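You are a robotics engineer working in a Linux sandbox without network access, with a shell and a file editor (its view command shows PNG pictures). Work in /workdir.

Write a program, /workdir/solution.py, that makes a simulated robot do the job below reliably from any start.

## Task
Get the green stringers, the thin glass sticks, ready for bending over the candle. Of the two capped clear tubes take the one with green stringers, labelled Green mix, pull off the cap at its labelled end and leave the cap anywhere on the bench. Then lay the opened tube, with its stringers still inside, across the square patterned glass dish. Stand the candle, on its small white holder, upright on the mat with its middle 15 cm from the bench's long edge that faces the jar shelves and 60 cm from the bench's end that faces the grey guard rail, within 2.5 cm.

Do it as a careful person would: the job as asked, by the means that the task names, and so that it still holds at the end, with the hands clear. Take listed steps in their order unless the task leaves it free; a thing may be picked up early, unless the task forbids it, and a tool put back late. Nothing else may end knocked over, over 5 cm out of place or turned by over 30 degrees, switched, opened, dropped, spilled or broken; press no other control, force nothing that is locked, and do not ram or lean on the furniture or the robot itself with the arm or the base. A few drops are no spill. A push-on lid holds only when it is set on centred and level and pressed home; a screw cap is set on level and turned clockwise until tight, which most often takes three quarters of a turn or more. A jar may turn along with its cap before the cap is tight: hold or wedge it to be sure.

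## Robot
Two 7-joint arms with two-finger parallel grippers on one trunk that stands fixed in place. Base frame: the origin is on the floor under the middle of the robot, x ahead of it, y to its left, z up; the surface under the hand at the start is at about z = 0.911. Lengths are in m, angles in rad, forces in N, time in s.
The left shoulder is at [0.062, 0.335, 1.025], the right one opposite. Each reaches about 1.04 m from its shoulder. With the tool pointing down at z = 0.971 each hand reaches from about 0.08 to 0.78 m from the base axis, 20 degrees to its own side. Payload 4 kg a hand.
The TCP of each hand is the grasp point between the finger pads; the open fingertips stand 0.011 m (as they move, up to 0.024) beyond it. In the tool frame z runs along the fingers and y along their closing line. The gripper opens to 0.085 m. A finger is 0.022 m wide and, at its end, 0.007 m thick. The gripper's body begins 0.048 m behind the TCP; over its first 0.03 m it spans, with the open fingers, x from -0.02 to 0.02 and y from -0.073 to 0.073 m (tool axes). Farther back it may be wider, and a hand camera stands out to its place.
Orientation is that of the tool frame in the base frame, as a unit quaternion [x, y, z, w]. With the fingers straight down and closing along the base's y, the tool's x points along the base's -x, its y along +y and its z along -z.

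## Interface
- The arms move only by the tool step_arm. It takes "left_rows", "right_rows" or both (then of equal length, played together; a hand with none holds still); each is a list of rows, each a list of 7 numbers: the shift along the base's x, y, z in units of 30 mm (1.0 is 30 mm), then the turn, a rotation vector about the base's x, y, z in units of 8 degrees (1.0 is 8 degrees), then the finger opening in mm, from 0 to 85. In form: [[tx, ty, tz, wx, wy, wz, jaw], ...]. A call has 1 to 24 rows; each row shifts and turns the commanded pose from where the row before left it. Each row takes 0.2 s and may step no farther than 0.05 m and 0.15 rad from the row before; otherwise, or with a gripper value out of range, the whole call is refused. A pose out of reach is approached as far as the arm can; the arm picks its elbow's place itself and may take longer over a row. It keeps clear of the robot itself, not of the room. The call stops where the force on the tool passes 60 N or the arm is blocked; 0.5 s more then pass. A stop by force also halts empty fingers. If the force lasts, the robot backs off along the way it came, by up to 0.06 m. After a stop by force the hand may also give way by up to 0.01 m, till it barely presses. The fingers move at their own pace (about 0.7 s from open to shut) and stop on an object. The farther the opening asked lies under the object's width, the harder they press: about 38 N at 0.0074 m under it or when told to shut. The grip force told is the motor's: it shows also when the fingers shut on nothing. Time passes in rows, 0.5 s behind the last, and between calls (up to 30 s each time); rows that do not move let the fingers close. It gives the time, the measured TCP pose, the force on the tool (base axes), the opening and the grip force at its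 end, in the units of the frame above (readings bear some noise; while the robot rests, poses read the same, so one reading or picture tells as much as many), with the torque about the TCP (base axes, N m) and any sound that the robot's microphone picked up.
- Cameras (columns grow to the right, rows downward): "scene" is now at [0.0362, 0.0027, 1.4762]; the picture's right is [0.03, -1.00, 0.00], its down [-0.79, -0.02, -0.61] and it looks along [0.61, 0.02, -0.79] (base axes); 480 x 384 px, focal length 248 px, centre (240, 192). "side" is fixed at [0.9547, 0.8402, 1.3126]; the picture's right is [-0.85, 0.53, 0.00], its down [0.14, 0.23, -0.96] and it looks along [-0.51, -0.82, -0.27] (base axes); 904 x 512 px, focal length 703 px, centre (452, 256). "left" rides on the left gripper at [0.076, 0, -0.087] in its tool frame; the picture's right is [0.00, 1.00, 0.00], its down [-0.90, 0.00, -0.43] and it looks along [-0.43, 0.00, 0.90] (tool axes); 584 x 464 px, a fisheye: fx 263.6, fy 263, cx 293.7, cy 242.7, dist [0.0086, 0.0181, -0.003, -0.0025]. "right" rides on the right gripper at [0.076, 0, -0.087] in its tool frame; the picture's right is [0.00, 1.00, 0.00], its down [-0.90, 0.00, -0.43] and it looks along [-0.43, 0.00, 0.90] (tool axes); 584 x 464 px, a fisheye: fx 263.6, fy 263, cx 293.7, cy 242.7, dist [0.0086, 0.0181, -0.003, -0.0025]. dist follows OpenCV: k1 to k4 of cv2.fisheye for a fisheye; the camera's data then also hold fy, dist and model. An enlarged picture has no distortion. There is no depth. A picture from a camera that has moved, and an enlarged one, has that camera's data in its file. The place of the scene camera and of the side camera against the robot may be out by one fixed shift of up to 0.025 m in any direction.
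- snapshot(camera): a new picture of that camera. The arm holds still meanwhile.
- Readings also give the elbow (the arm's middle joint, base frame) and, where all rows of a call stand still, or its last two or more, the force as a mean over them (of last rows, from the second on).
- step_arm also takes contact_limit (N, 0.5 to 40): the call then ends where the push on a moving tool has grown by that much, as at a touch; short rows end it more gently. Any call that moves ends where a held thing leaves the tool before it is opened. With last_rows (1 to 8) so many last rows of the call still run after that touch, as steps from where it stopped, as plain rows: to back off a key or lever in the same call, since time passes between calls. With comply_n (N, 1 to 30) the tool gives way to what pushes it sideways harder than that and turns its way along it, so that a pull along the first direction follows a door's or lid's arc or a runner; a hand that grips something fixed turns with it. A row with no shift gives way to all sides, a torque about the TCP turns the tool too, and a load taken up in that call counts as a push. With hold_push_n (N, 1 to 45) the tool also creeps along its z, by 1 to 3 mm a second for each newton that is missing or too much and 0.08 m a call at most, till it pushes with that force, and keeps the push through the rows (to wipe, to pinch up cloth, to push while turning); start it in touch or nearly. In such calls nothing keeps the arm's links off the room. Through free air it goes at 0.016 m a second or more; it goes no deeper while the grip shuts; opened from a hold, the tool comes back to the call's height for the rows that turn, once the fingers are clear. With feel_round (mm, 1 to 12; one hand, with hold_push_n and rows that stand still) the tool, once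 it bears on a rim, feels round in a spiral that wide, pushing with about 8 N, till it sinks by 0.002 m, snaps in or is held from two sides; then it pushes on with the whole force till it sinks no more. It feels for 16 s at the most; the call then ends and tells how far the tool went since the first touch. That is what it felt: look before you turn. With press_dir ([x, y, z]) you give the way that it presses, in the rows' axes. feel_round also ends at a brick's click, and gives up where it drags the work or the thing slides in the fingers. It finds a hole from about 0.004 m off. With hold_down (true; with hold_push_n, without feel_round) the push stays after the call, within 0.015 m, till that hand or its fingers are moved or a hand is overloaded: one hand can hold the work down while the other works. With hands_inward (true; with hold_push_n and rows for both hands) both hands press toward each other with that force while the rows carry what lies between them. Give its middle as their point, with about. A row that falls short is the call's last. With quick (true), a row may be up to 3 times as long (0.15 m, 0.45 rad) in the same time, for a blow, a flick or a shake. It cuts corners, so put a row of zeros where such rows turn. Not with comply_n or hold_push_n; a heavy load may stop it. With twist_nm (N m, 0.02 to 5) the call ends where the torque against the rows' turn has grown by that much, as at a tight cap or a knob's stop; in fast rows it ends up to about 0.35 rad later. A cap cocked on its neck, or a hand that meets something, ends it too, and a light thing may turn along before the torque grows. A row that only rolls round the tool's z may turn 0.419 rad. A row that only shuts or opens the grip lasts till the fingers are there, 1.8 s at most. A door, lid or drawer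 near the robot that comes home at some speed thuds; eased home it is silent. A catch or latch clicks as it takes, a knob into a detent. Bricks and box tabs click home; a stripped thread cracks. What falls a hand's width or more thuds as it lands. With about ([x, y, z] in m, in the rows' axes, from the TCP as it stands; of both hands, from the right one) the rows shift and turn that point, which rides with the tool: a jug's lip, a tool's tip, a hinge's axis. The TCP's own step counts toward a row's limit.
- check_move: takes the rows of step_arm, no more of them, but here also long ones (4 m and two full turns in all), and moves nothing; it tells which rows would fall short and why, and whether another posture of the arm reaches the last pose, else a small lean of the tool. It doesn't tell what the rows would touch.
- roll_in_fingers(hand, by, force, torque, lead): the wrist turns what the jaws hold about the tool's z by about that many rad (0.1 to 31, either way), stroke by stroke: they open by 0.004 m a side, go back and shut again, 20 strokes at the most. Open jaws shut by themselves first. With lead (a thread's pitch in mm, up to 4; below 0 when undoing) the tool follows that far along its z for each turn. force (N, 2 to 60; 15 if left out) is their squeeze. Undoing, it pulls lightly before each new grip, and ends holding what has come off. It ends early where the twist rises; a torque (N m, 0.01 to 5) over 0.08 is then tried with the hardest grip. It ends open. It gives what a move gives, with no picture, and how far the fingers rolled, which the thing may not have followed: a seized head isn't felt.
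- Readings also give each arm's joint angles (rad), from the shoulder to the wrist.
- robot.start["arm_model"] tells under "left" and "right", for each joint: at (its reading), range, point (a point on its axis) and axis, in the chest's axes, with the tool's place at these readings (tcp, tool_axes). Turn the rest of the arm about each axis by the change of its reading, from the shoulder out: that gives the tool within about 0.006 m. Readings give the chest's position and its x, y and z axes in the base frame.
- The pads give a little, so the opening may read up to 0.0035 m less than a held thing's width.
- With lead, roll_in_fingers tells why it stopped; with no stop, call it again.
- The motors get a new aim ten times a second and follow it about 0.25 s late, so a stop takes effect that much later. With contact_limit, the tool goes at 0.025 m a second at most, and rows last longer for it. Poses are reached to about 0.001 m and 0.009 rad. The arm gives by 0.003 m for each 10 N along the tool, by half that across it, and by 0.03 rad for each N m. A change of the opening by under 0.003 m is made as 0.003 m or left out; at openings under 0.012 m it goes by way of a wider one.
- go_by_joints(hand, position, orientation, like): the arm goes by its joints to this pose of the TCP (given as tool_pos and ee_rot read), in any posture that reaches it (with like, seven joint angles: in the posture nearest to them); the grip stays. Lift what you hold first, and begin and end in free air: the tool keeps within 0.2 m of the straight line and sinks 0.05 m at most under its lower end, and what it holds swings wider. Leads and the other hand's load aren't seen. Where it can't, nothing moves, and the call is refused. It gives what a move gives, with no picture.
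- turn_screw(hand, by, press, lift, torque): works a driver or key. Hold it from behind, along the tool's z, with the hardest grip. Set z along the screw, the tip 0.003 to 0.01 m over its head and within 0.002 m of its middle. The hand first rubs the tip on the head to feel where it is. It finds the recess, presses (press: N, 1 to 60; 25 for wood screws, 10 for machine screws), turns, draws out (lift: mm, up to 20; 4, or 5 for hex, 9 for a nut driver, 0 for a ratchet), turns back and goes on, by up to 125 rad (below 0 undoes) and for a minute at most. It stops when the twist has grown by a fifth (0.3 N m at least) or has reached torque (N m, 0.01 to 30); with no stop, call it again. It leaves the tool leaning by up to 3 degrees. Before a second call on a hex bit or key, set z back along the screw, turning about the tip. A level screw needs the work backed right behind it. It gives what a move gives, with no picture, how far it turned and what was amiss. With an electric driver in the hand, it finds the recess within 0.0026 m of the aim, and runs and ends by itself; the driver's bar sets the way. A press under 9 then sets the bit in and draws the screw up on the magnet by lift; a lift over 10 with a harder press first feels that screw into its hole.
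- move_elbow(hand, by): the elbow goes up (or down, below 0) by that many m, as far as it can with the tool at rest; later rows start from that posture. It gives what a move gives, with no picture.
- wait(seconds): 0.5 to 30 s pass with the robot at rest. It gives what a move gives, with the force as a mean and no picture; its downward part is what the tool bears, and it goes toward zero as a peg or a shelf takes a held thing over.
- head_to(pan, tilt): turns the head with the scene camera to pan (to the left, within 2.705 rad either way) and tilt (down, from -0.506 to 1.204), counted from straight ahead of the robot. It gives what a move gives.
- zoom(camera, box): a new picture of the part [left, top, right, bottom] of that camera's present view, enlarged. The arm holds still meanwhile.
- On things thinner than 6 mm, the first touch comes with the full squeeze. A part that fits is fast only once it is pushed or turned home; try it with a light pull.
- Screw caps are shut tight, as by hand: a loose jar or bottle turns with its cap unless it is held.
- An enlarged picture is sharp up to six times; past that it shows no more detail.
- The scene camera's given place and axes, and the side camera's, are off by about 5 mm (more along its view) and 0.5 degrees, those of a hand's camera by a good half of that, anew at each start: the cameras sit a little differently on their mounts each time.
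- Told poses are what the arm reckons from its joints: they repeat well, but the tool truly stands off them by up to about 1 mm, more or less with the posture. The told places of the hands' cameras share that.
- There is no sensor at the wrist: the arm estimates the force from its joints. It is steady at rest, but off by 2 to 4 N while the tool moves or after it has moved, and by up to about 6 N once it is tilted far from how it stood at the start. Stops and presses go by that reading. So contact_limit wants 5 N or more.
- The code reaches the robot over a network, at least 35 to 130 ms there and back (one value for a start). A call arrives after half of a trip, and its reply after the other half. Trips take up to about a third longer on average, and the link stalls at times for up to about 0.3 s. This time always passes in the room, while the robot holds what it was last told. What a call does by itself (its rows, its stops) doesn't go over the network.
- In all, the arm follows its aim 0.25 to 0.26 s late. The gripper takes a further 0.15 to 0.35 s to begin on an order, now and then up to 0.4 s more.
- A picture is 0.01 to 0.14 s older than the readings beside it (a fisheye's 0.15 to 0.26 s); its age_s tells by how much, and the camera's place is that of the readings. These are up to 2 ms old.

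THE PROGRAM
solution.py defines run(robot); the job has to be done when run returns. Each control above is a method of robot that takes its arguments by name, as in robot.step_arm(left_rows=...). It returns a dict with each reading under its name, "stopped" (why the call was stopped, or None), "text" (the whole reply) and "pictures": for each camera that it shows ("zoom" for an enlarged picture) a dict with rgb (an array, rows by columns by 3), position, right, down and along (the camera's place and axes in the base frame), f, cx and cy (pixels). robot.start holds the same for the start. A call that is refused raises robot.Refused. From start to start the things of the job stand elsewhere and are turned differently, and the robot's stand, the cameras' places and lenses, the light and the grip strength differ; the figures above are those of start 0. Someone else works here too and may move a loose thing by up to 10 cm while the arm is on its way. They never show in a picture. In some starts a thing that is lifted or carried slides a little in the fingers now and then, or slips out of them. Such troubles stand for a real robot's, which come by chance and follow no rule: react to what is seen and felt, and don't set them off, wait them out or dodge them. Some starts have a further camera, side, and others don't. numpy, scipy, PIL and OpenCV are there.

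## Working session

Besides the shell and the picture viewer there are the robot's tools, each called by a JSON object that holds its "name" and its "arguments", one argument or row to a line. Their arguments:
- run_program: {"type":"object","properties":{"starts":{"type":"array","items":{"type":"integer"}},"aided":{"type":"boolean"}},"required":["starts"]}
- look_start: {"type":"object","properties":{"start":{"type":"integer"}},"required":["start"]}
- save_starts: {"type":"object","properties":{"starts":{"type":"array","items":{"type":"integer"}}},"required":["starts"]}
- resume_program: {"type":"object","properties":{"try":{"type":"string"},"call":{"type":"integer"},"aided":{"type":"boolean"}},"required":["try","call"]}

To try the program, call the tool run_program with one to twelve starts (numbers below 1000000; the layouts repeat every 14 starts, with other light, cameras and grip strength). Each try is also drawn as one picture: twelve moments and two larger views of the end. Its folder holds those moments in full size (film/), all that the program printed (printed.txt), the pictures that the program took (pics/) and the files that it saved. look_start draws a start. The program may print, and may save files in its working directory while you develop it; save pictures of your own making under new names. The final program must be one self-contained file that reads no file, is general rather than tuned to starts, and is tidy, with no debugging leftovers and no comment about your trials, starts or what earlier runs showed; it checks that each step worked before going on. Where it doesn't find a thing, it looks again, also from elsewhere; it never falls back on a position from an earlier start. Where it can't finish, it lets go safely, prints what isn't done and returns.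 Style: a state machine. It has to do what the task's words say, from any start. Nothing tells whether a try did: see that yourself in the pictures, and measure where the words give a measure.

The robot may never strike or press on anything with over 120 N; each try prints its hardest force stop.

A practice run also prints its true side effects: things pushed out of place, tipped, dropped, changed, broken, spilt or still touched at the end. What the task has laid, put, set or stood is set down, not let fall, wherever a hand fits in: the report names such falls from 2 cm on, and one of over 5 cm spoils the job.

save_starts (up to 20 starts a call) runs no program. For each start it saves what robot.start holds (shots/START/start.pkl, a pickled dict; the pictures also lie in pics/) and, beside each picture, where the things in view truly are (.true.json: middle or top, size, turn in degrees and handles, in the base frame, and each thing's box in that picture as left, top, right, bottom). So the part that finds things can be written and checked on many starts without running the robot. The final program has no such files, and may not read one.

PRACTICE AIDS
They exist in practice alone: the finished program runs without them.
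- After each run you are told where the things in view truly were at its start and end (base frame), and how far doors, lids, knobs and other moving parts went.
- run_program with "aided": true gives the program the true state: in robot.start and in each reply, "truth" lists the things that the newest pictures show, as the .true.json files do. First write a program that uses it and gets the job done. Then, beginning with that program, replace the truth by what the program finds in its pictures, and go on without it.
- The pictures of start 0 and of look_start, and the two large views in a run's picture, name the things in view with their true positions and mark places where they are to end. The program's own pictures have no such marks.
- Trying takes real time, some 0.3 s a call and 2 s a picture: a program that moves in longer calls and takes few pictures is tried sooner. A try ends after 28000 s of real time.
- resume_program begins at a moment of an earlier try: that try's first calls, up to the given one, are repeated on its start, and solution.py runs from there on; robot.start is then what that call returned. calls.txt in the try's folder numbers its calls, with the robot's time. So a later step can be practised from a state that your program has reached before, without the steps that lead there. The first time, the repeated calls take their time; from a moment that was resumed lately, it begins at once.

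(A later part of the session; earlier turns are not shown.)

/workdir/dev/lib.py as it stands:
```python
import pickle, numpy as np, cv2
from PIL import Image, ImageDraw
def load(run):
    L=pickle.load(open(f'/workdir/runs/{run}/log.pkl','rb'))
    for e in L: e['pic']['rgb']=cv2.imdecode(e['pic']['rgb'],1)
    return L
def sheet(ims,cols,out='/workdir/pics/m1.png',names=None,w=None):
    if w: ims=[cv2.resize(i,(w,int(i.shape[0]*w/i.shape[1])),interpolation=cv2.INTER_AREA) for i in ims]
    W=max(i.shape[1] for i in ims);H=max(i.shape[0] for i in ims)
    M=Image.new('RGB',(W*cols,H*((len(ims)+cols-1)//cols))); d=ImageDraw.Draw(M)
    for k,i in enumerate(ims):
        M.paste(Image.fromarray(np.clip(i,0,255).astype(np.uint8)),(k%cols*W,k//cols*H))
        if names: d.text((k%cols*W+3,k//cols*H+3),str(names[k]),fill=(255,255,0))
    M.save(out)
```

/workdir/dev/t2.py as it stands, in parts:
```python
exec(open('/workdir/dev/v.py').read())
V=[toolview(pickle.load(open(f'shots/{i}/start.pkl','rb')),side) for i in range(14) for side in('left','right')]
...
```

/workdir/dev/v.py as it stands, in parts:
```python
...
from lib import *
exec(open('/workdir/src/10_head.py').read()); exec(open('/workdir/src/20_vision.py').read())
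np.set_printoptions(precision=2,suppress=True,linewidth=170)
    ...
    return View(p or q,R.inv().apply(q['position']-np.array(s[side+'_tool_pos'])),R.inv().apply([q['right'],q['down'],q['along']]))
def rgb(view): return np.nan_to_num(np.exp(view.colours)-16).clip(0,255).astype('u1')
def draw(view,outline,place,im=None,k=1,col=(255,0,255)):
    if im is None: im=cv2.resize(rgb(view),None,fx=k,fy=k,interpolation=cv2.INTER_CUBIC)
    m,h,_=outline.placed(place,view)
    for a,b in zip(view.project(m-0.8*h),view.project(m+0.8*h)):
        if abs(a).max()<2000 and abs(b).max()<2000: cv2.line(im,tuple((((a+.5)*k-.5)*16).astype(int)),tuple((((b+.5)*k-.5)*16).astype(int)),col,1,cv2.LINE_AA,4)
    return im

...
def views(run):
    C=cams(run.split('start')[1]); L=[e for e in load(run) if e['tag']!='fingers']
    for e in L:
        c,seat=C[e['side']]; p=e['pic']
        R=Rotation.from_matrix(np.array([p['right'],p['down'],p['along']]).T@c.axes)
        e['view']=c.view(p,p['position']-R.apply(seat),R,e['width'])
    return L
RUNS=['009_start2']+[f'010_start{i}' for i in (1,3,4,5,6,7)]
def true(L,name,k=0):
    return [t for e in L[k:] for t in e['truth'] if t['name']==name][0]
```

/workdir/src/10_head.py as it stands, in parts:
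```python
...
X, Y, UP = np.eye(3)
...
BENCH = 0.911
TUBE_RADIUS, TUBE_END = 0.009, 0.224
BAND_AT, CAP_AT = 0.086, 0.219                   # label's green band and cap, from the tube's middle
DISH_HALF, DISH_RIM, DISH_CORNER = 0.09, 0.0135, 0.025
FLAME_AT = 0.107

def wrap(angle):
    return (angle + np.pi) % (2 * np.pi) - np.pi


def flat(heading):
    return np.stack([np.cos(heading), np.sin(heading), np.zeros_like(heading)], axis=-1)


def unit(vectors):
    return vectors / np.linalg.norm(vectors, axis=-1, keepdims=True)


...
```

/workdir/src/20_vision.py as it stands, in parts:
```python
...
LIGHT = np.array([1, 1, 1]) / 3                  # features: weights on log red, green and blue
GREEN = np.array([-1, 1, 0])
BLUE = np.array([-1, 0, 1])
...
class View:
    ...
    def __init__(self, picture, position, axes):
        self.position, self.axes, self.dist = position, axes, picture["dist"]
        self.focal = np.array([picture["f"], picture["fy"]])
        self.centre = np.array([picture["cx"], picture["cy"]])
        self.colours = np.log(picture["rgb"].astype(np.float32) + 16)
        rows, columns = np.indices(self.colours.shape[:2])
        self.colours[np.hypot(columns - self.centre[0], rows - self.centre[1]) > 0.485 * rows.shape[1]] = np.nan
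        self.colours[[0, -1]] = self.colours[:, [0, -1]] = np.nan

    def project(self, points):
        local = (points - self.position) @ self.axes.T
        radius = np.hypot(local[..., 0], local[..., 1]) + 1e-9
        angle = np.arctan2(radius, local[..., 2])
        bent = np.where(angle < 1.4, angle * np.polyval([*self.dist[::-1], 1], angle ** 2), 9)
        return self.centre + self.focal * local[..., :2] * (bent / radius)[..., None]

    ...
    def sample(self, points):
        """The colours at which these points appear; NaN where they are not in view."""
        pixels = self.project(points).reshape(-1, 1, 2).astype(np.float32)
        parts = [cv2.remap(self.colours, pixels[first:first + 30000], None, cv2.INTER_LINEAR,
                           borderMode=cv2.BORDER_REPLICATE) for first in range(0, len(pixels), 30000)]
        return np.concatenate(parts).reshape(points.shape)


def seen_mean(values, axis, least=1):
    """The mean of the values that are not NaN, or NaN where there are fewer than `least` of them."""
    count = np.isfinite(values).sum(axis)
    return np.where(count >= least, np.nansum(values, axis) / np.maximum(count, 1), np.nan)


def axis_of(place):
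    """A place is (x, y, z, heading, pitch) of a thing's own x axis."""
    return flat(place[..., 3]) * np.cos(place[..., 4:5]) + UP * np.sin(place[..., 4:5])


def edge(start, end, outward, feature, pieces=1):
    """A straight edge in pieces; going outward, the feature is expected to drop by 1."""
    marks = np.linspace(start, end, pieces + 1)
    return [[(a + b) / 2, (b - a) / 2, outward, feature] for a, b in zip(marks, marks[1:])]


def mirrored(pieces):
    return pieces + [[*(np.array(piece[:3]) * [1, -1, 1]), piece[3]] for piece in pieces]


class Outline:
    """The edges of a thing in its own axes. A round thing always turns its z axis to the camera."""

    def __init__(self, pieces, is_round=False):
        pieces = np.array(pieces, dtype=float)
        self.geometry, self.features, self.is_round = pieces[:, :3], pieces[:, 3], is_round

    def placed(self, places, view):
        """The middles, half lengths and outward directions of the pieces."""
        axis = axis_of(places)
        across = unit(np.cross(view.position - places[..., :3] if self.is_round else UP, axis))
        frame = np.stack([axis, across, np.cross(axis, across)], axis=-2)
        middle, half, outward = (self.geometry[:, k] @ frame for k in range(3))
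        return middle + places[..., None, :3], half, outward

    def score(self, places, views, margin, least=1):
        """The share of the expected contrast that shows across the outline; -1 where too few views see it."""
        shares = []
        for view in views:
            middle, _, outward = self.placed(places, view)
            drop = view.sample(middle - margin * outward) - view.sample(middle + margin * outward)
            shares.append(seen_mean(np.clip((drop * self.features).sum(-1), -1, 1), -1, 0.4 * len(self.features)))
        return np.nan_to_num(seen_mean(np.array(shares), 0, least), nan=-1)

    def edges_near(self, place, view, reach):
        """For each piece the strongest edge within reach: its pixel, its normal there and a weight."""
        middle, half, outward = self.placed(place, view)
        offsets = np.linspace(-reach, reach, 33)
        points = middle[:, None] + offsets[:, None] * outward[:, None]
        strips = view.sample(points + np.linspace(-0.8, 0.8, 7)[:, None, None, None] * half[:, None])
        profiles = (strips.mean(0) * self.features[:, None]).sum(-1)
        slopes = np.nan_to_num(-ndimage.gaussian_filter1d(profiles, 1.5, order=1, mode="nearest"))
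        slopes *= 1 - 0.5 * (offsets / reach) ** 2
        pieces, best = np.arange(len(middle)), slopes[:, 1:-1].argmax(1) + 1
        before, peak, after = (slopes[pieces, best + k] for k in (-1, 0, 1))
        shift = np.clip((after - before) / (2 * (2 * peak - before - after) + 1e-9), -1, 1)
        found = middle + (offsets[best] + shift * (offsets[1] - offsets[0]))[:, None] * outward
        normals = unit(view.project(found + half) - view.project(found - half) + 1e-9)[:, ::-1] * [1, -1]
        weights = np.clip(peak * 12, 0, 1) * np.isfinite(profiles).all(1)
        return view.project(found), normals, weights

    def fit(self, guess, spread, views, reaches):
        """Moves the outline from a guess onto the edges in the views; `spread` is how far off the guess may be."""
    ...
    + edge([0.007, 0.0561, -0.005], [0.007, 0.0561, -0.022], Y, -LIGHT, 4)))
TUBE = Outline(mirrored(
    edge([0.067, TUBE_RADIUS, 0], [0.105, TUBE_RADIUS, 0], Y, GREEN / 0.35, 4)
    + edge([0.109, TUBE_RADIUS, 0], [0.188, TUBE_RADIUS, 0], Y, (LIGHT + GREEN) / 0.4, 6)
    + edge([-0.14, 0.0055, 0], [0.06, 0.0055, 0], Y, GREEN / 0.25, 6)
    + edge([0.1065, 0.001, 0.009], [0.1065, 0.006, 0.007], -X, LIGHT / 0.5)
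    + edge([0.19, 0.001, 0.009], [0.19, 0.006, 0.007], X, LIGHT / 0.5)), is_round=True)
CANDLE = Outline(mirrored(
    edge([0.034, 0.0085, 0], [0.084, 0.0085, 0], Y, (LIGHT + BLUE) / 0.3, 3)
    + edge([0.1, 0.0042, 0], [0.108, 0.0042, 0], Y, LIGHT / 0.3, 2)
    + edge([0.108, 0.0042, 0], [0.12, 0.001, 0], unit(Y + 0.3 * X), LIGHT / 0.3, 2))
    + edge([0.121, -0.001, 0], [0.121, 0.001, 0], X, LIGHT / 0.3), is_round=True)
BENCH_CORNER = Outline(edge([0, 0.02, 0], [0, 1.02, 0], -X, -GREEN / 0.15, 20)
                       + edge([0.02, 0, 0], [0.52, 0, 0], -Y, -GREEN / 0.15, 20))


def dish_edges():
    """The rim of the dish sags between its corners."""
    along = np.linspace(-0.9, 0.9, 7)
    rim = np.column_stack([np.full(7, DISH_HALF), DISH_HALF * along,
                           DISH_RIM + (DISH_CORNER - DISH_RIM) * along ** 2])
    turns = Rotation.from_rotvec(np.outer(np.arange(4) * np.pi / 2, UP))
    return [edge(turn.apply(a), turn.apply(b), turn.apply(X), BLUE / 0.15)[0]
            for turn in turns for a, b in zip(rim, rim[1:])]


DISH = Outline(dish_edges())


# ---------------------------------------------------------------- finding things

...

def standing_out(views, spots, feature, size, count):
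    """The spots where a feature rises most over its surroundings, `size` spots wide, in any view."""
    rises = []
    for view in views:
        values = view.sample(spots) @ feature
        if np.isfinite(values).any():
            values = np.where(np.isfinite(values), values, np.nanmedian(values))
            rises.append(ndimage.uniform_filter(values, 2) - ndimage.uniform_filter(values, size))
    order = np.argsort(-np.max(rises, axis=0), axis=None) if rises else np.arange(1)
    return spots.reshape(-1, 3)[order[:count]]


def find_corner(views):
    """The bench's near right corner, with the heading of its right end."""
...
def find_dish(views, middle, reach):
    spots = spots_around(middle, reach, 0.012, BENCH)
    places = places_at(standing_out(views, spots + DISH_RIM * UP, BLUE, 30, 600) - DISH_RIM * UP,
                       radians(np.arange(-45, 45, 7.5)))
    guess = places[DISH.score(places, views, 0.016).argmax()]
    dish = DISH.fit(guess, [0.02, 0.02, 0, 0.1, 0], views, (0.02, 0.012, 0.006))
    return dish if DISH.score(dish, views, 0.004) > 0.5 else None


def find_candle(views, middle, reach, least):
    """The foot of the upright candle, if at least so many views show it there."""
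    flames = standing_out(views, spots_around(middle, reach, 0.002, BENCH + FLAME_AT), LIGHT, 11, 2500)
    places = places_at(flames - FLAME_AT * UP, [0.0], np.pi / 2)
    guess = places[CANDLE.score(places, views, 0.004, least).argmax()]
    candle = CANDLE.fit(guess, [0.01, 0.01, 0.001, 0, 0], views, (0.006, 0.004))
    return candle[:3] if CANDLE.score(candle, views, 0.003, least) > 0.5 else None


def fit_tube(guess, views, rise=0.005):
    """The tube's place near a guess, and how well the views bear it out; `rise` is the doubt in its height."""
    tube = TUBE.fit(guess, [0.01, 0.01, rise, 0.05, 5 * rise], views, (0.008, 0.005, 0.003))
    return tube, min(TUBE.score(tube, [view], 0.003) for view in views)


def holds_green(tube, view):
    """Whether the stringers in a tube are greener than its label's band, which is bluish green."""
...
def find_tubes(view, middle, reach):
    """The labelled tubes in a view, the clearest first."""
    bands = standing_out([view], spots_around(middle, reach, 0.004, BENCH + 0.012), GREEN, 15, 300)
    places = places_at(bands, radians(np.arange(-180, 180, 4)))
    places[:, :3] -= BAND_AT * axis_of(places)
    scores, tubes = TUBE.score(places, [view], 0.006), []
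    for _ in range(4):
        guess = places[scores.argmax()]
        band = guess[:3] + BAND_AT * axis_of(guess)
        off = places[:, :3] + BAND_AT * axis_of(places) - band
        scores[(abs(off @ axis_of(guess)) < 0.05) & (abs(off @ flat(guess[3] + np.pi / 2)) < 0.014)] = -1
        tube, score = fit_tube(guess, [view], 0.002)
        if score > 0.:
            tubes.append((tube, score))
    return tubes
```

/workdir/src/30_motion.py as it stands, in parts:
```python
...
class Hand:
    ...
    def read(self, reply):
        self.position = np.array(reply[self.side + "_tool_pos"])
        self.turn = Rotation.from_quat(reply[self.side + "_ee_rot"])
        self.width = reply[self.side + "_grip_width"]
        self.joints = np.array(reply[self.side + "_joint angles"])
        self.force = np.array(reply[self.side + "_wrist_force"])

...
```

View /workdir/pics/m1.png

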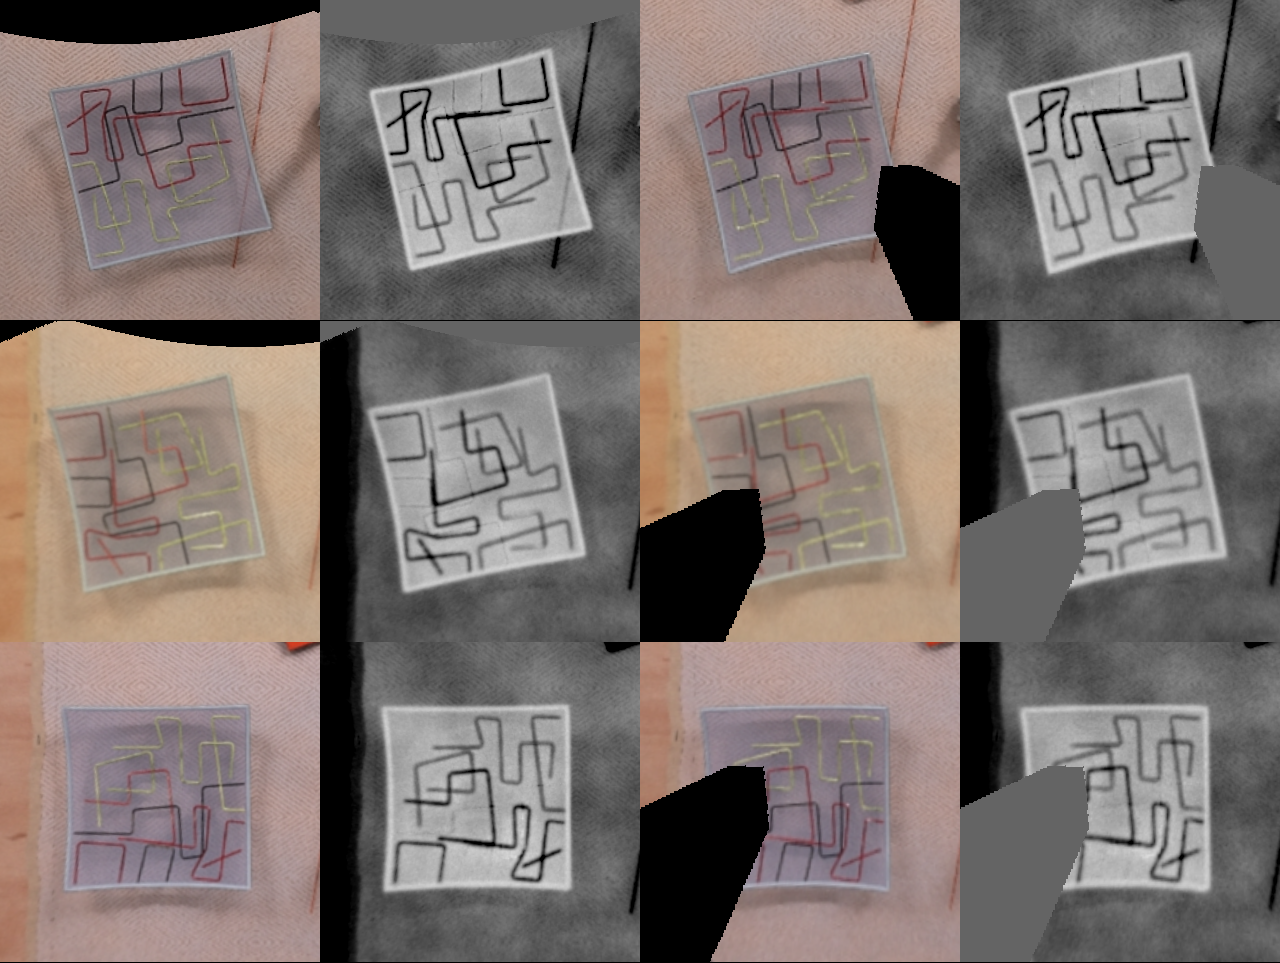

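```bash
cd /workdir && python3 - <<'E'
s=open('src/20_vision.py').read()
a=s.index('class Outline:'); b=s.index('    def placed')
s=s[:a]+'''class Outline:
    """The edges of a thing in its own axes, in parts. A round thing always turns its z axis to the camera."""

    def __init__(self, *parts, is_round=False, may_hide=0):
        pieces = np.concatenate(parts).astype(float)
        self.geometry, self.features = pieces[:, :3], pieces[:, 3]
        self.cuts = np.cumsum([len(part) for part in parts[:-1]], dtype=int)
        self.is_round, self.may_hide = is_round, may_hide

'''+s[b:]
a=s.index('    def score('); b=s.index('    def edges_near')
s=s[:a]+'''    def score(self, places, views, margin, least=1):
        """The share of the expected contrast that shows across the outline, with weight on its weakest part.

        A piece counts where at least `least` views show it; with too many parts hidden the score is -1.
        """
        shares = []
        for view in views:
            middle, _, outward = self.placed(places, view)
            drop = view.sample(middle - margin * outward) - view.sample(middle + margin * outward)
            shares.append(np.clip((drop * self.features).sum(-1), -1, 1))
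        parts = np.array([seen_mean(part, -1, 0.3 * part.shape[-1])
                          for part in np.split(seen_mean(np.array(shares), 0, least), self.cuts, axis=-1)])
        score = (seen_mean(parts, 0, len(parts) - self.may_hide) + np.fmin.reduce(parts)) / 2
        return np.nan_to_num(score, nan=-1)

'''+s[b:]
a=s.index('TUBE = Outline'); b=s.index('# ---------------------------------------------------------------- finding')
s=s[:a]+'''TUBE = Outline(
    mirrored(edge([0.067, TUBE_RADIUS, 0], [0.105, TUBE_RADIUS, 0], Y, GREEN / 0.35, 4)),
    mirrored(edge([0.109, TUBE_RADIUS, 0], [0.188, TUBE_RADIUS, 0], Y, (LIGHT + GREEN) / 0.4, 6)),
    mirrored(edge([-0.1, 0.0055, 0], [0.06, 0.0055, 0], Y, GREEN / 0.15, 6)),
    mirrored(edge([0.1065, 0.001, 0.009], [0.1065, 0.006, 0.007], -X, LIGHT / 0.5)
             + edge([0.19, 0.001, 0.009], [0.19, 0.006, 0.007], X, LIGHT / 0.5)), is_round=True)
CANDLE = Outline(
    mirrored(edge([0.034, 0.0085, 0], [0.084, 0.0085, 0], Y, (LIGHT + 2 * BLUE) / 0.25, 3)),
    mirrored(edge([0.1, 0.0042, 0], [0.108, 0.0042, 0], Y, LIGHT / 0.3, 2)
             + edge([0.108, 0.0042, 0], [0.12, 0.001, 0], unit(Y + 0.3 * X), LIGHT / 0.3, 2))
    + edge([0.121, -0.001, 0], [0.121, 0.001, 0], X, LIGHT / 0.3), is_round=True)
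BENCH_CORNER = Outline(edge([0, 0.02, 0], [0, 1.02, 0], -X, -GREEN / 0.15, 20),
                       edge([0.02, 0, 0], [0.52, 0, 0], -Y, -GREEN / 0.15, 20))


def dish_side(heading):
    """The rim of the dish sags between its corners."""
    outward, along = flat(heading), flat(heading + np.pi / 2)
    rim = [DISH_HALF * (outward + t * along) + (DISH_RIM + (DISH_CORNER - DISH_RIM) * t ** 2) * UP
           for t in np.linspace(-0.9, 0.9, 7)]
    return [edge(a, b, outward, BLUE / 0.15)[0] for a, b in zip(rim, rim[1:])]


DISH = Outline(*map(dish_side, radians([0, 90, 180, 270])), may_hide=1)


'''+s[b:]
s=s.replace('''def standing_out(views, spots, feature, size, count):
    """The spots where a feature rises most over its surroundings, `size` spots wide, in any view."""''','''def standing_out(views, spots, feature, size, count):
    """The spots where, in any view, a patch `size` spots wide has most of a feature over its surroundings."""''')
s=s.replace("ndimage.uniform_filter(values, 2) - ndimage.uniform_filter(values, size)","ndimage.uniform_filter(values, size) - ndimage.uniform_filter(values, 3 * size + 2)")
s=s.replace("BLUE, 30, 600","BLUE, 11, 1000").replace("LIGHT, 11, 2500","LIGHT, 3, 2500").replace("GREEN, 15, 300","GREEN, 3, 300")
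s=s.replace('np.log(picture["rgb"].astype(np.float32) + 16)','np.log(picture["rgb"].astype(np.float32) + OFF) * np.float32((120 + OFF) / 136)')
open('src/20_vision.py','w').write(s)
s=open('dev/v.py').read()
s=s.replace("exec(open('/workdir/src/10","import os; OFF=float(os.environ.get('OFF',16))\nexec(open('/workdir/src/10").replace("np.exp(view.colours)-16","np.exp(view.colours*136/(120+OFF))-OFF")
open('dev/v.py','w').write(s)
E
cat > dev/t3.py <<'E'
exec(open('/workdir/dev/v.py').read())
from collections import defaultdict
A=defaultdict(list)
for run in RUNS:
    L=views(run); V=[e['view'] for e in L[:4]]
    mat=np.array(true(L,'mesh mat')['top']); mid=[0.55,0];R=[0.3,0.57]
    c=find_corner(V); A['corner'].append(None if c is None else [*(c[:2]-mat[:2]+[0.27,0.59])*1000,np.degrees(c[3]),BENCH_CORNER.score(c,V,0.005)])
    d=find_dish(V,mid,R); T=true(L,'fused glass dish'); A['dish'].append(None if d is None else [*(d[:2]-T['centre'][:2])*1000,np.degrees(wrap(4*(d[3]-radians(T['yaw'])))/4),DISH.score(d,V,0.004)])
    K=np.array([*true(L,'kiln post')['centre'][:2],BENCH])+[0,0.002,0]
    k=find_candle(V,mid,R,2); A['candle'].append(None if k is None else [*(k-K)*1000,CANDLE.score(np.array([*k,0,np.pi/2]),V,0.003,2)])
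    tag=lambda t:[e['view'] for e in L if e['tag']==t]
    if tag('dish_over'):
        W=tag('dish_over'); d=find_dish(W,T['centre'],[.13,.13]); A['dish_over'].append(None if d is None else [*(d[:2]-T['centre'][:2])*1000,np.degrees(wrap(4*(d[3]-radians(T['yaw'])))/4),DISH.score(d,W,0.004)])
        for n,W in (('candle_far',tag('candle_far')),('candle_near',tag('candle_near')[:1]),('candle_both',tag('candle_far')+tag('candle_near')[:1])):
            k=find_candle(W,K,[.13,.13],len(W)); A[n].append(None if k is None else [*(k-K)*1000,CANDLE.score(np.array([*k,0,np.pi/2]),W,0.003)])
    G=mat+[-0.042,-0.236,0.010]; D=mat+[-0.0325,-0.268,0.010]
    for i in (1,3,4,5,6):
        v=L[i]['view']; ts=find_tubes(v,mid,R); n=L[i]['tag']+str(i)
        for nm,P in(('green',G),('dark',D)):
            m=[(p,s) for p,s in ts if np.linalg.norm(p[:3]-P)<0.015 and abs(wrap(p[3]))<1]
            A[n+nm].append([*(m[0][0][:3]-P)*1000,*np.degrees(m[0][0][3:]),m[0][1],holds_green(m[0][0],v)] if m else None)
        A[n+'false'].append([max([0]+[s for p,s in ts if min(np.linalg.norm(p[:3]-P) for P in(G,D))>0.015 or abs(wrap(p[3]))>1])])
for k,v in A.items():
    g=np.array([x for x in v if x is not None])
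    if 'false' in k: print(f'{k:18}',g.max().round(2))
    elif len(g): print(f'{k:18}',len(g),'/',len(v),'mean',g.mean(0),'sd',g.std(0),'min',g.min(0)[-2:],'max',g.max(0)[-1].round(2))
    else: print(k,'none')
E
(OFF=16 python3 dev/t3.py > /tmp/a 2>&1 & OFF=100 python3 dev/t3.py > /tmp/b 2>&1; wait); cat /tmp/a; echo; cat /tmp/b
```

```text
corner             7 / 7 mean [-5.72  6.01  0.09  0.86] sd [2.16 2.62 0.17 0.05] min [-0.14  0.76] max 0.92
dish               7 / 7 mean [ 1.57 -0.77  0.14  0.68] sd [2.05 1.21 0.36 0.07] min [-0.37  0.57] max 0.78
candle             6 / 7 mean [ 1.23  2.71 -2.5   0.66] sd [1.85 2.45 2.56 0.12] min [-7.58  0.51] max 0.83
dish_over          3 / 6 mean [ 2.18  0.28 -0.33  0.79] sd [1.84 0.61 0.23 0.18] min [-0.66  0.54] max 0.92
candle_far         5 / 6 mean [  0.54 -33.93   0.09   0.61] sd [1.68 1.05 0.08 0.06] min [0.01 0.53] max 0.71
candle_near        1 / 6 mean [ -0.45 -50.42  -0.31   0.51] sd [0. 0. 0. 0.] min [-0.31  0.51] max 0.51
candle_both        1 / 6 mean [ -4.02 -44.45   6.05   0.52] sd [0. 0. 0. 0.] min [6.05 0.52] max 0.52
survey1green       4 / 7 mean [ -0.39   0.65   1.67 -21.41  -0.07   0.85   0.  ] sd [2.97 1.52 0.1  0.36 0.02 0.02 0.  ] min [ 0.83 -0.  ] max 0.0
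survey1dark        4 / 7 mean [  0.27   1.45   1.82 -20.69  -0.04   0.68  -0.19] sd [2.77 1.8  0.04 0.19 0.01 0.01 0.01] min [ 0.67 -0.2 ] max -0.18
survey1false       0.43
survey3green       7 / 7 mean [  0.4    0.88   1.83 -21.4   -0.04   0.82   0.01] sd [2.98 2.53 0.14 0.25 0.03 0.05 0.01] min [ 0.72 -0.  ] max 0.02
survey3dark        7 / 7 mean [  1.02   1.51   1.86 -20.45  -0.03   0.69  -0.21] sd [3.03 2.38 0.09 0.19 0.02 0.03 0.01] min [ 0.66 -0.22] max -0.2
survey3false       0.37
tube_side4green    7 / 7 mean [ -0.56   0.91   2.3  -21.52  -0.06   0.95   0.03] sd [1.62 1.46 0.72 0.22 0.24 0.02 0.  ] min [0.91 0.03] max 0.04
tube_side4dark     5 / 7 mean [ -2.56   2.06   1.61 -20.39  -0.18   0.36  -0.19] sd [2.94 1.15 0.39 0.22 0.23 0.27 0.01] min [ 0.05 -0.21] max -0.17
tube_side4false    0.43
tube_top5green     7 / 7 mean [ -0.03  -0.18   1.37 -21.53  -0.12   0.9    0.02] sd [1.73 1.23 0.38 0.2  0.12 0.04 0.01] min [0.8  0.01] max 0.03
tube_top5dark      7 / 7 mean [  0.58   0.5    1.38 -20.67  -0.13   0.68  -0.2 ] sd [1.78 1.24 0.34 0.25 0.13 0.06 0.01] min [ 0.59 -0.21] max -0.19
tube_top5false     0.36
tube_low6green     7 / 7 mean [  0.01  -0.71   0.37 -21.46  -0.     0.87   0.03] sd [1.41 0.93 1.75 0.26 0.18 0.06 0.  ] min [0.73 0.02] max 0.04
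tube_low6dark      7 / 7 mean [  0.65   0.02   0.57 -20.81  -0.02   0.6   -0.2 ] sd [1.58 1.11 1.36 0.26 0.04 0.1  0.01] min [ 0.43 -0.21] max -0.19
tube_low6false     0.39

corner             7 / 7 mean [-4.62  5.94  0.08  0.92] sd [2.07 2.6  0.14 0.03] min [-0.09  0.87] max 0.95
dish               7 / 7 mean [ 1.48 -0.79  0.13  0.69] sd [2.04 1.24 0.36 0.07] min [-0.38  0.58] max 0.8
candle             7 / 7 mean [ 1.02  2.12 -3.49  0.68] sd [1.74 2.42 2.86 0.11] min [-7.66  0.51] max 0.84
dish_over          3 / 6 mean [ 1.83 -0.07 -0.21  0.95] sd [1.74 0.92 0.35 0.04] min [-0.66  0.91] max 1.0
candle_far         5 / 6 mean [  0.48 -34.35   0.08   0.61] sd [1.68 1.12 0.04 0.06] min [0.05 0.52] max 0.7
candle_near        1 / 6 mean [ -0.51 -50.72  -0.3    0.53] sd [0. 0. 0. 0.] min [-0.3   0.53] max 0.53
candle_both        3 / 6 mean [ -0.57 -43.76   6.2    0.51] sd [0.96 2.54 3.25 0.  ] min [3.61 0.51] max 0.52
survey1green       4 / 7 mean [ -0.37   0.57   1.73 -21.4   -0.06   0.79  -0.01] sd [2.97 1.49 0.09 0.38 0.02 0.03 0.  ] min [ 0.76 -0.01] max -0.0
survey1dark        4 / 7 mean [  0.34   1.41   1.86 -20.74  -0.03   0.62  -0.17] sd [2.76 1.82 0.04 0.2  0.01 0.01 0.01] min [ 0.6  -0.18] max -0.16
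survey1false       0.39
survey3green       7 / 7 mean [  0.33   0.9    1.69 -21.38  -0.07   0.77  -0.  ] sd [2.98 2.53 0.1  0.25 0.02 0.06 0.01] min [ 0.67 -0.02] max 0.01
survey3dark        6 / 7 mean [  0.6    1.41   1.73 -20.37  -0.07   0.64  -0.19] sd [3.17 2.57 0.08 0.18 0.02 0.02 0.01] min [ 0.6 -0.2] max -0.17
survey3false       0.33
tube_side4green    7 / 7 mean [ -0.3    0.91   1.82 -21.57  -0.19   0.87   0.01] sd [1.62 1.48 0.62 0.25 0.31 0.03 0.  ] min [0.8  0.01] max 0.02
tube_side4dark     2 / 7 mean [  0.93   0.88   1.41 -20.62  -0.13   0.58  -0.16] sd [0.5  0.93 0.51 0.11 0.18 0.01 0.01] min [ 0.57 -0.17] max -0.15
tube_side4false    0.39
tube_top5green     7 / 7 mean [ -0.04  -0.18   1.34 -21.52  -0.18   0.86  -0.01] sd [1.75 1.21 0.42 0.2  0.12 0.04 0.01] min [ 0.79 -0.02] max 0.01
tube_top5dark      7 / 7 mean [  0.63   0.49   1.34 -20.72  -0.2    0.61  -0.18] sd [1.76 1.24 0.35 0.24 0.14 0.05 0.01] min [ 0.55 -0.2 ] max -0.17
tube_top5false     0.37
tube_low6green     7 / 7 mean [  0.14  -0.77   0.08 -21.45  -0.02   0.85   0.  ] sd [1.38 0.93 1.77 0.26 0.17 0.06 0.01] min [ 0.72 -0.01] max 0.01
tube_low6dark      7 / 7 mean [  0.81  -0.23   0.22 -20.79  -0.06   0.54  -0.18] sd [1.59 1.19 1.45 0.24 0.04 0.08 0.01] min [ 0.42 -0.2 ] max -0.16
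tube_low6false     0.37
```

```bash
cd /workdir && python3 - <<'E'
exec(open('/workdir/dev/v.py').read())
ims=[];ims2=[]
for run in RUNS:
    L=views(run); tag=lambda t:[e['view'] for e in L if e['tag']==t]
    if not tag('dish_over'): continue
    K=np.array([*true(L,'kiln post')['centre'][:2],BENCH,0,np.pi/2])+[0,0.002,0,0,0]
    for v in tag('candle_far')+tag('candle_near')[:1]+tag('candle_held')[:1]:
        u=v.project(K[:3]+[0,0,0.075]).astype(int)*2; im=draw(v,CANDLE,K,k=2); ims.append(im[max(u[1]-190,0):u[1]+190,u[0]-45:u[0]+45]); print(CANDLE.score(K,[v],0.004).round(2),end=' ')
    T=true(L,'fused glass dish'); d=np.array([*T['centre'][:2],BENCH,radians(T['yaw']),0]); v=tag('dish_over')[0]
    ims2.append(draw(v,DISH,d)[60:420,80:500]); print('dish',DISH.score(d,[v],0.004),DISH.score(d,[v],0.016))
sheet(ims,18); sheet(ims2,3,out='pics/m2.png')
E
```

```text
0.69 0.33 0.61 dish 0.9231212404039171 0.6490686381304706
0.3 0.38 0.59 dish 0.43961033114680537 0.7411855326758492
0.36 0.19 0.15 dish 0.8643383449978298 0.6711483354921695
0.17 -0.13 0.18 dish 0.5668715371025934 0.5062036161069517
0.35 0.19 0.21 dish 0.47286083080150465 0.7844542044180411
0.63 0.01 0.48 dish 0.45775281941449203 0.7668348065129033
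```

View /workdir/pics/m1.png

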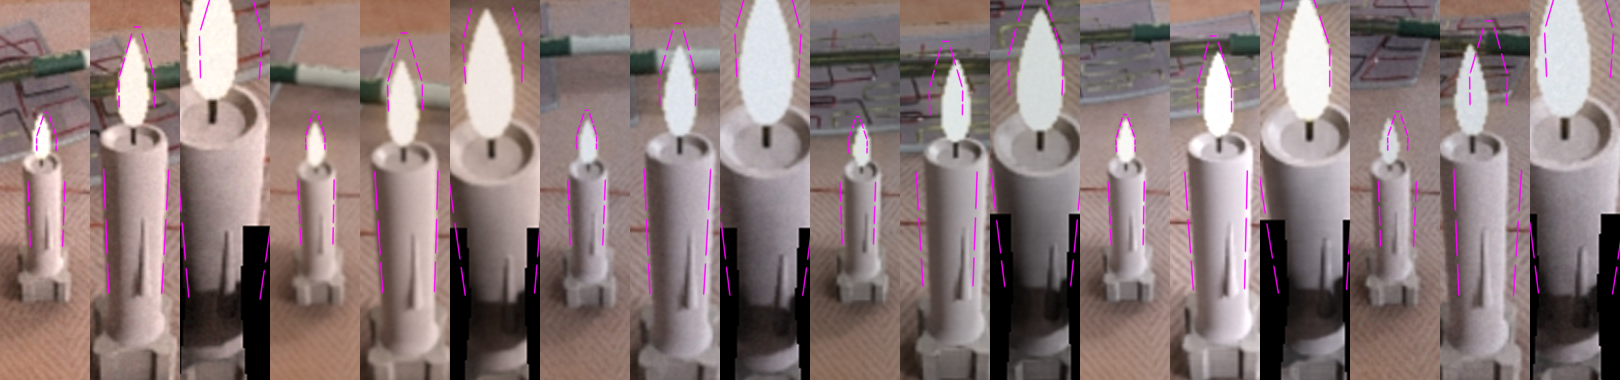

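View /workdir/pics/m2.png

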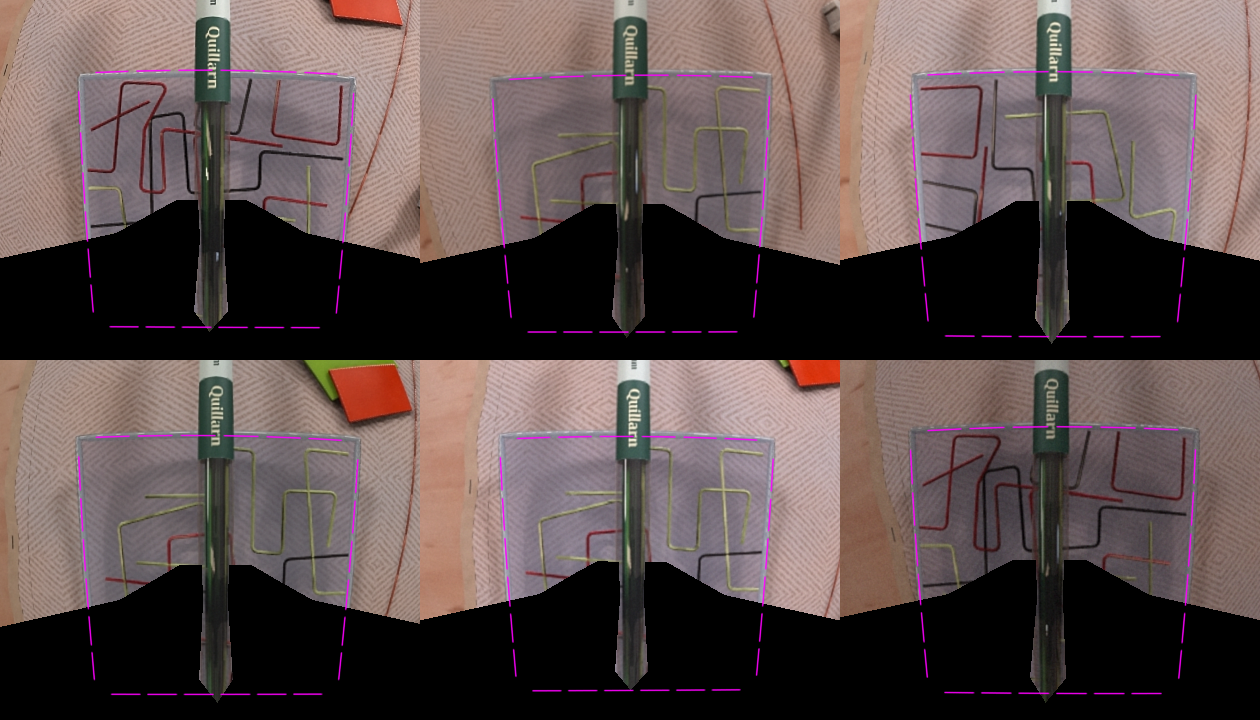

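```bash
cd /workdir && python3 - <<'E'
s=open('src/20_vision.py').read()
s=s.replace('np.log(picture["rgb"].astype(np.float32) + OFF) * np.float32((120 + OFF) / 136)','np.log(picture["rgb"].astype(np.float32) + 16)')
s=s.replace('''            drop = view.sample(middle - margin * outward) - view.sample(middle + margin * outward)
            shares.append(np.clip((drop * self.features).sum(-1), -1, 1))
''','''            drops = [view.sample(middle - step * outward) - view.sample(middle + step * outward)
                     for step in (0.75 * margin, 1.25 * margin)]
            shares.append(np.clip((np.mean(drops, axis=0) * self.features).sum(-1), -1, 1))
''')
open('src/20_vision.py','w').write(s)
exec(open('/workdir/dev/v.py').read())
def flame(q):
    return Outline(mirrored(edge([0.0985, 0.0025, 0], [0.1015, 0.0035, 0], unit(Y-0.3*X), LIGHT / 0.3)+edge([0.1015, 0.0036, 0], [0.108, 0.0036, 0], Y, LIGHT / 0.3, 2)
             + edge([0.108, 0.0036, 0], [0.117, 0.0008, 0], unit(Y + 0.3 * X), LIGHT / 0.3, 2))
    + edge([0.1175, -0.0005, 0], [0.1175, 0.0005, 0], X, LIGHT / 0.3), is_round=True)
F=flame(0); S=Outline(mirrored(edge([0.034, 0.0085, 0], [0.084, 0.0085, 0], Y, (LIGHT + 2 * BLUE) / 0.25, 3)),is_round=True)
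ims=[]
for run in RUNS:
    L=views(run); tag=lambda t:[e['view'] for e in L if e['tag']==t]
    if not tag('dish_over'): continue
    K=np.array([*true(L,'kiln post')['centre'][:2],BENCH,0,np.pi/2])
    W=tag('candle_far')+tag('candle_near')[:1]; W2=W+[L[0]['view'],L[2]['view'],L[3]['view']]+tag('laid')
    out=[]
    for O,VV,sp in((F,W,[.01,.01,.01,0,0]),(F,W2,[.01,.01,.01,0,0]),(S,W2,[.01,.01,0,0,0])):
        p=O.fit(K+[0,.002,0,0,0],sp,VV,(0.006,0.004,0.003)); out.append((p-K)[:3]*1000)
    print(run,*out)
    p=F.fit(K+[0,.002,0,0,0],[.01,.01,.01,0,0],W,(0.006,0.004,0.003))
    for v in W:
        u=v.project(p[:3]+[0,0,0.1]).astype(int)*5; im=draw(v,F,p,k=5); ims.append(im[max(u[1]-170,0):u[1]+130,u[0]-60:u[0]+60])
sheet(ims,12)
print([t for e in L for t in e['truth'] if t['name']=='candle'][0])
E
```

```text
009_start2 [-1.13  0.87  0.83] [-1.59  4.75 -1.25] [-0.49  1.27  0.  ]
010_start3 [-0.57  2.14 -3.68] [-0.14  1.22 -3.51] [3.05 0.7  0.  ]
010_start4 [ 0.43  0.87 -1.61] [ 0.69  3.65 -2.97] [ 3.93 11.32  0.  ]
010_start5 [ 2.41  0.94 -1.09] [ 2.72  3.79 -2.34] [5.08 3.87 0.  ]
010_start6 [ 0.94  2.68 -0.98] [ 1.33  6.13 -2.39] [4.93 6.99 0.  ]
010_start7 [-3.83  2.64 -2.34] [-3.84  0.7  -1.61] [ 0.56 -4.3   0.  ]
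{'name': 'candle', 'centre': [0.474, 0.102, 0.968], 'size': [0.021, 0.017, 0.076], 'yaw': 90.0, 'tilt': 0, 'foot_top_z': [0.93, 1.006]}
```

View /workdir/pics/m1.png

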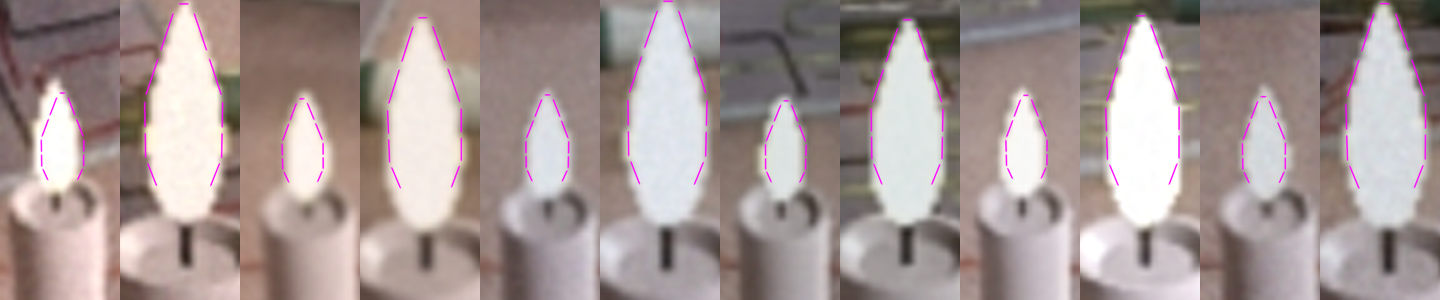

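```bash
cd /workdir && python3 - <<'E'
s=open('src/20_vision.py').read()
a=s.index('CANDLE = Outline'); b=s.index('BENCH_CORNER = ')
s=s[:a]+'''FLAME_EDGES = (mirrored(edge([0.098, 0.0036, 0], [0.106, 0.0036, 0], Y, LIGHT / 0.3, 2)
                        + edge([0.106, 0.0036, 0], [0.1155, 0.0008, 0], unit(Y + 0.3 * X), LIGHT / 0.3, 2))
               + edge([0.116, -0.0005, 0], [0.116, 0.0005, 0], X, LIGHT / 0.3))
FLAME = Outline(FLAME_EDGES, is_round=True)
CANDLE = Outline(mirrored(edge([0.034, 0.0085, 0], [0.084, 0.0085, 0], Y, (LIGHT + 2 * BLUE) / 0.2, 3)),
                 FLAME_EDGES, is_round=True)
'''+s[b:]
s=s.replace('''    guess = places[CANDLE.score(places, views, 0.004, least).argmax()]
    candle = CANDLE.fit(guess, [0.01, 0.01, 0.001, 0, 0], views, (0.006, 0.004))
    return candle[:3] if CANDLE.score(candle, views, 0.003, least) > 0.5 else None''','''    guess = places[CANDLE.score(places, views, 0.0032, least).argmax()]
    candle = FLAME.fit(guess, [0.01, 0.01, 0.001, 0, 0], views, (0.006, 0.004, 0.003))
    return candle[:3] if CANDLE.score(candle, views, 0.0032, least) > 0. else None''')
s=s.replace("DISH.score(dish, views, 0.004) > 0.5","DISH.score(dish, views, 0.004) > 0.")
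open('src/20_vision.py','w').write(s)
s=open('src/10_head.py').read()
s=s.replace("FLAME_AT = 0.107","FLAME_AT = 0.104").replace("= 0.09, 0.0135","= 0.091, 0.0135")
open('src/10_head.py','w').write(s)
s=open('dev/v.py').read()
s=s.replace("import os; OFF=float(os.environ.get('OFF',16))\n","").replace("np.exp(view.colours*136/(120+OFF))-OFF","np.exp(view.colours)-16")
s=s.replace("e['view']=c.view(p,p['position']-R.apply(seat),R,e['width'])","e['turn']=Rotation.from_quat(e['quat']); e['view']=c.view(p,e['pos'],e['turn'],e['width'])")
open('dev/v.py','w').write(s)
s=open('dev/t3.py').read()
s=s.replace("+[0,0.002,0]","").replace("V,0.003,2","V,0.0032,2").replace("W,0.003)","W,0.0032)")
s=s.replace("    G=mat+","""        e=[e for e in L if e['tag']=='candle_held'][0]; p=FLAME.fit(np.array([*K,0,np.pi/2]),[.01,.01,.001,0,0],[e['view']],(.006,.004,.003)); A['held candle'].append(e['turn'].inv().apply(p[:3]+[0,0,0.039]-e['pos'])*1000)
    for j,e in enumerate([e for e in L if e['tag']=='tube_held']):
        ax=e['turn'].apply([np.cos(.349),0,np.sin(.349)]); g=np.array([*(e['pos']+e['turn'].apply([0,0,0.018])),np.arctan2(ax[1],ax[0]),0])
        p,s=fit_tube(g,[e['view']]); A['held tube%d'%j].append([*e['turn'].inv().apply(p[:3]-e['pos'])*1000,*np.degrees(p[3:]-g[3:]),s]); pl=p
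    for n,W in(('cap_near',tag('cap_near')),('cap_both',tag('cap_near')+tag('cap_side')),('cap_at',tag('cap_at'))):
        T=[t for e in L if e['tag']=='cap_near' for t in e['truth'] if t['name']=='tube cap']; T=min(T,key=lambda t:t['centre'][0])
        p,s=fit_tube(pl,W); A[n].append([*(p[:3]+CAP_AT*axis_of(p)-T['centre'])*1000,s])
    A['cap_from_left'].append([*(pl[:3]+CAP_AT*axis_of(pl)-T['centre'])*1000,s])
    G=mat+""").replace("for i in (1,3,4,5,6):","for i in (5,6):")
open('dev/t3.py','w').write(s)
E
python3 dev/t3.py
```

```text
corner             7 / 7 mean [-5.11  5.89  0.14  0.85] sd [0.99 1.63 0.18 0.05] min [-0.01  0.75] max 0.9
dish               7 / 7 mean [ 1.1  -0.    0.17  0.8 ] sd [1.18 1.02 0.34 0.09] min [-0.4  0.7] max 0.9
candle             7 / 7 mean [-21.2  -55.85  -0.3    0.57] sd [ 53.7  146.11   1.     0.1 ] min [-2.7   0.34] max 0.7
dish_over          6 / 6 mean [ 1.04 -0.6   0.09  0.96] sd [0.81 0.54 0.44 0.04] min [-0.72  0.88] max 1.0
candle_far         6 / 6 mean [  0.97 -26.58   0.09   0.65] sd [1.29 2.12 0.03 0.13] min [0.05 0.46] max 0.8
candle_near        6 / 6 mean [-0.38 -4.88  0.94  0.3 ] sd [ 1.22 21.81  2.1   0.11] min [-0.24  0.19] max 0.48
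candle_both        6 / 6 mean [-0.17 -5.67 -0.2   0.33] sd [ 1.02 13.99  0.36  0.04] min [-0.67  0.24] max 0.37
held candle        6 / 6 mean [ 0.82 -0.29 15.4 ] sd [1.15 0.36 2.19] min [-0.89 13.19] max 19.96
held tube0         7 / 7 mean [ 1.13 -0.26 24.86 -0.33  0.24  0.85] sd [0.96 0.19 1.09 0.19 0.12 0.03] min [0.13 0.81] max 0.9
held tube1         7 / 7 mean [ 1.54 -0.34 26.87 -0.3   0.13  0.91] sd [0.93 0.21 0.81 0.2  0.16 0.03] min [-0.09  0.88] max 0.97
held tube2         7 / 7 mean [ 12.22   0.86  23.34   0.86 -10.33   0.6 ] sd [7.96 0.92 7.95 0.82 8.78 0.08] min [-20.47   0.48] max 0.71
held tube3         7 / 7 mean [ 6.83  0.48 28.89  0.55 -4.65  0.6 ] sd [6.04 0.76 4.71 0.77 6.71 0.07] min [-15.42   0.47] max 0.73
held tube4         7 / 7 mean [11.92  0.9  24.87  0.99 -9.87  0.62] sd [8.07 0.93 5.89 0.9  8.45 0.09] min [-19.79   0.47] max 0.76
cap_near           7 / 7 mean [  7.91  32.03 -83.67   0.12] sd [ 0.77 15.39 11.82  0.04] min [-96.13   0.06] max 0.18
cap_both           7 / 7 mean [  2.26 -12.51 -23.1    0.05] sd [ 1.08  5.59 16.08  0.07] min [-39.15  -0.01] max 0.2
cap_at             7 / 7 mean [  7.15  22.72 -73.49   0.15] sd [ 2.01 27.42 19.64  0.05] min [-113.68    0.1 ] max 0.24
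cap_from_left      7 / 7 mean [  3.56  -5.51 -37.76   0.15] sd [ 2.56  2.15 24.24  0.05] min [-63.06   0.1 ] max 0.24
tube_top5green     7 / 7 mean [  0.26   0.28   1.48 -21.49  -0.08   0.91   0.02] sd [1.15 1.16 0.39 0.2  0.1  0.04 0.01] min [0.81 0.01] max 0.03
tube_top5dark      7 / 7 mean [  0.89   0.91   1.51 -20.62  -0.1    0.66  -0.2 ] sd [1.18 1.2  0.35 0.27 0.13 0.06 0.01] min [ 0.6  -0.21] max -0.19
tube_top5false     0.4
tube_low6green     7 / 7 mean [ -0.01  -0.61   0.52 -21.47  -0.     0.88   0.03] sd [0.67 0.6  1.44 0.22 0.15 0.05 0.  ] min [0.76 0.02] max 0.04
tube_low6dark      7 / 7 mean [  0.6    0.13   0.79 -20.82  -0.03   0.59  -0.2 ] sd [0.68 0.87 1.02 0.24 0.05 0.09 0.01] min [ 0.47 -0.21] max -0.19
tube_low6false     0.41
```

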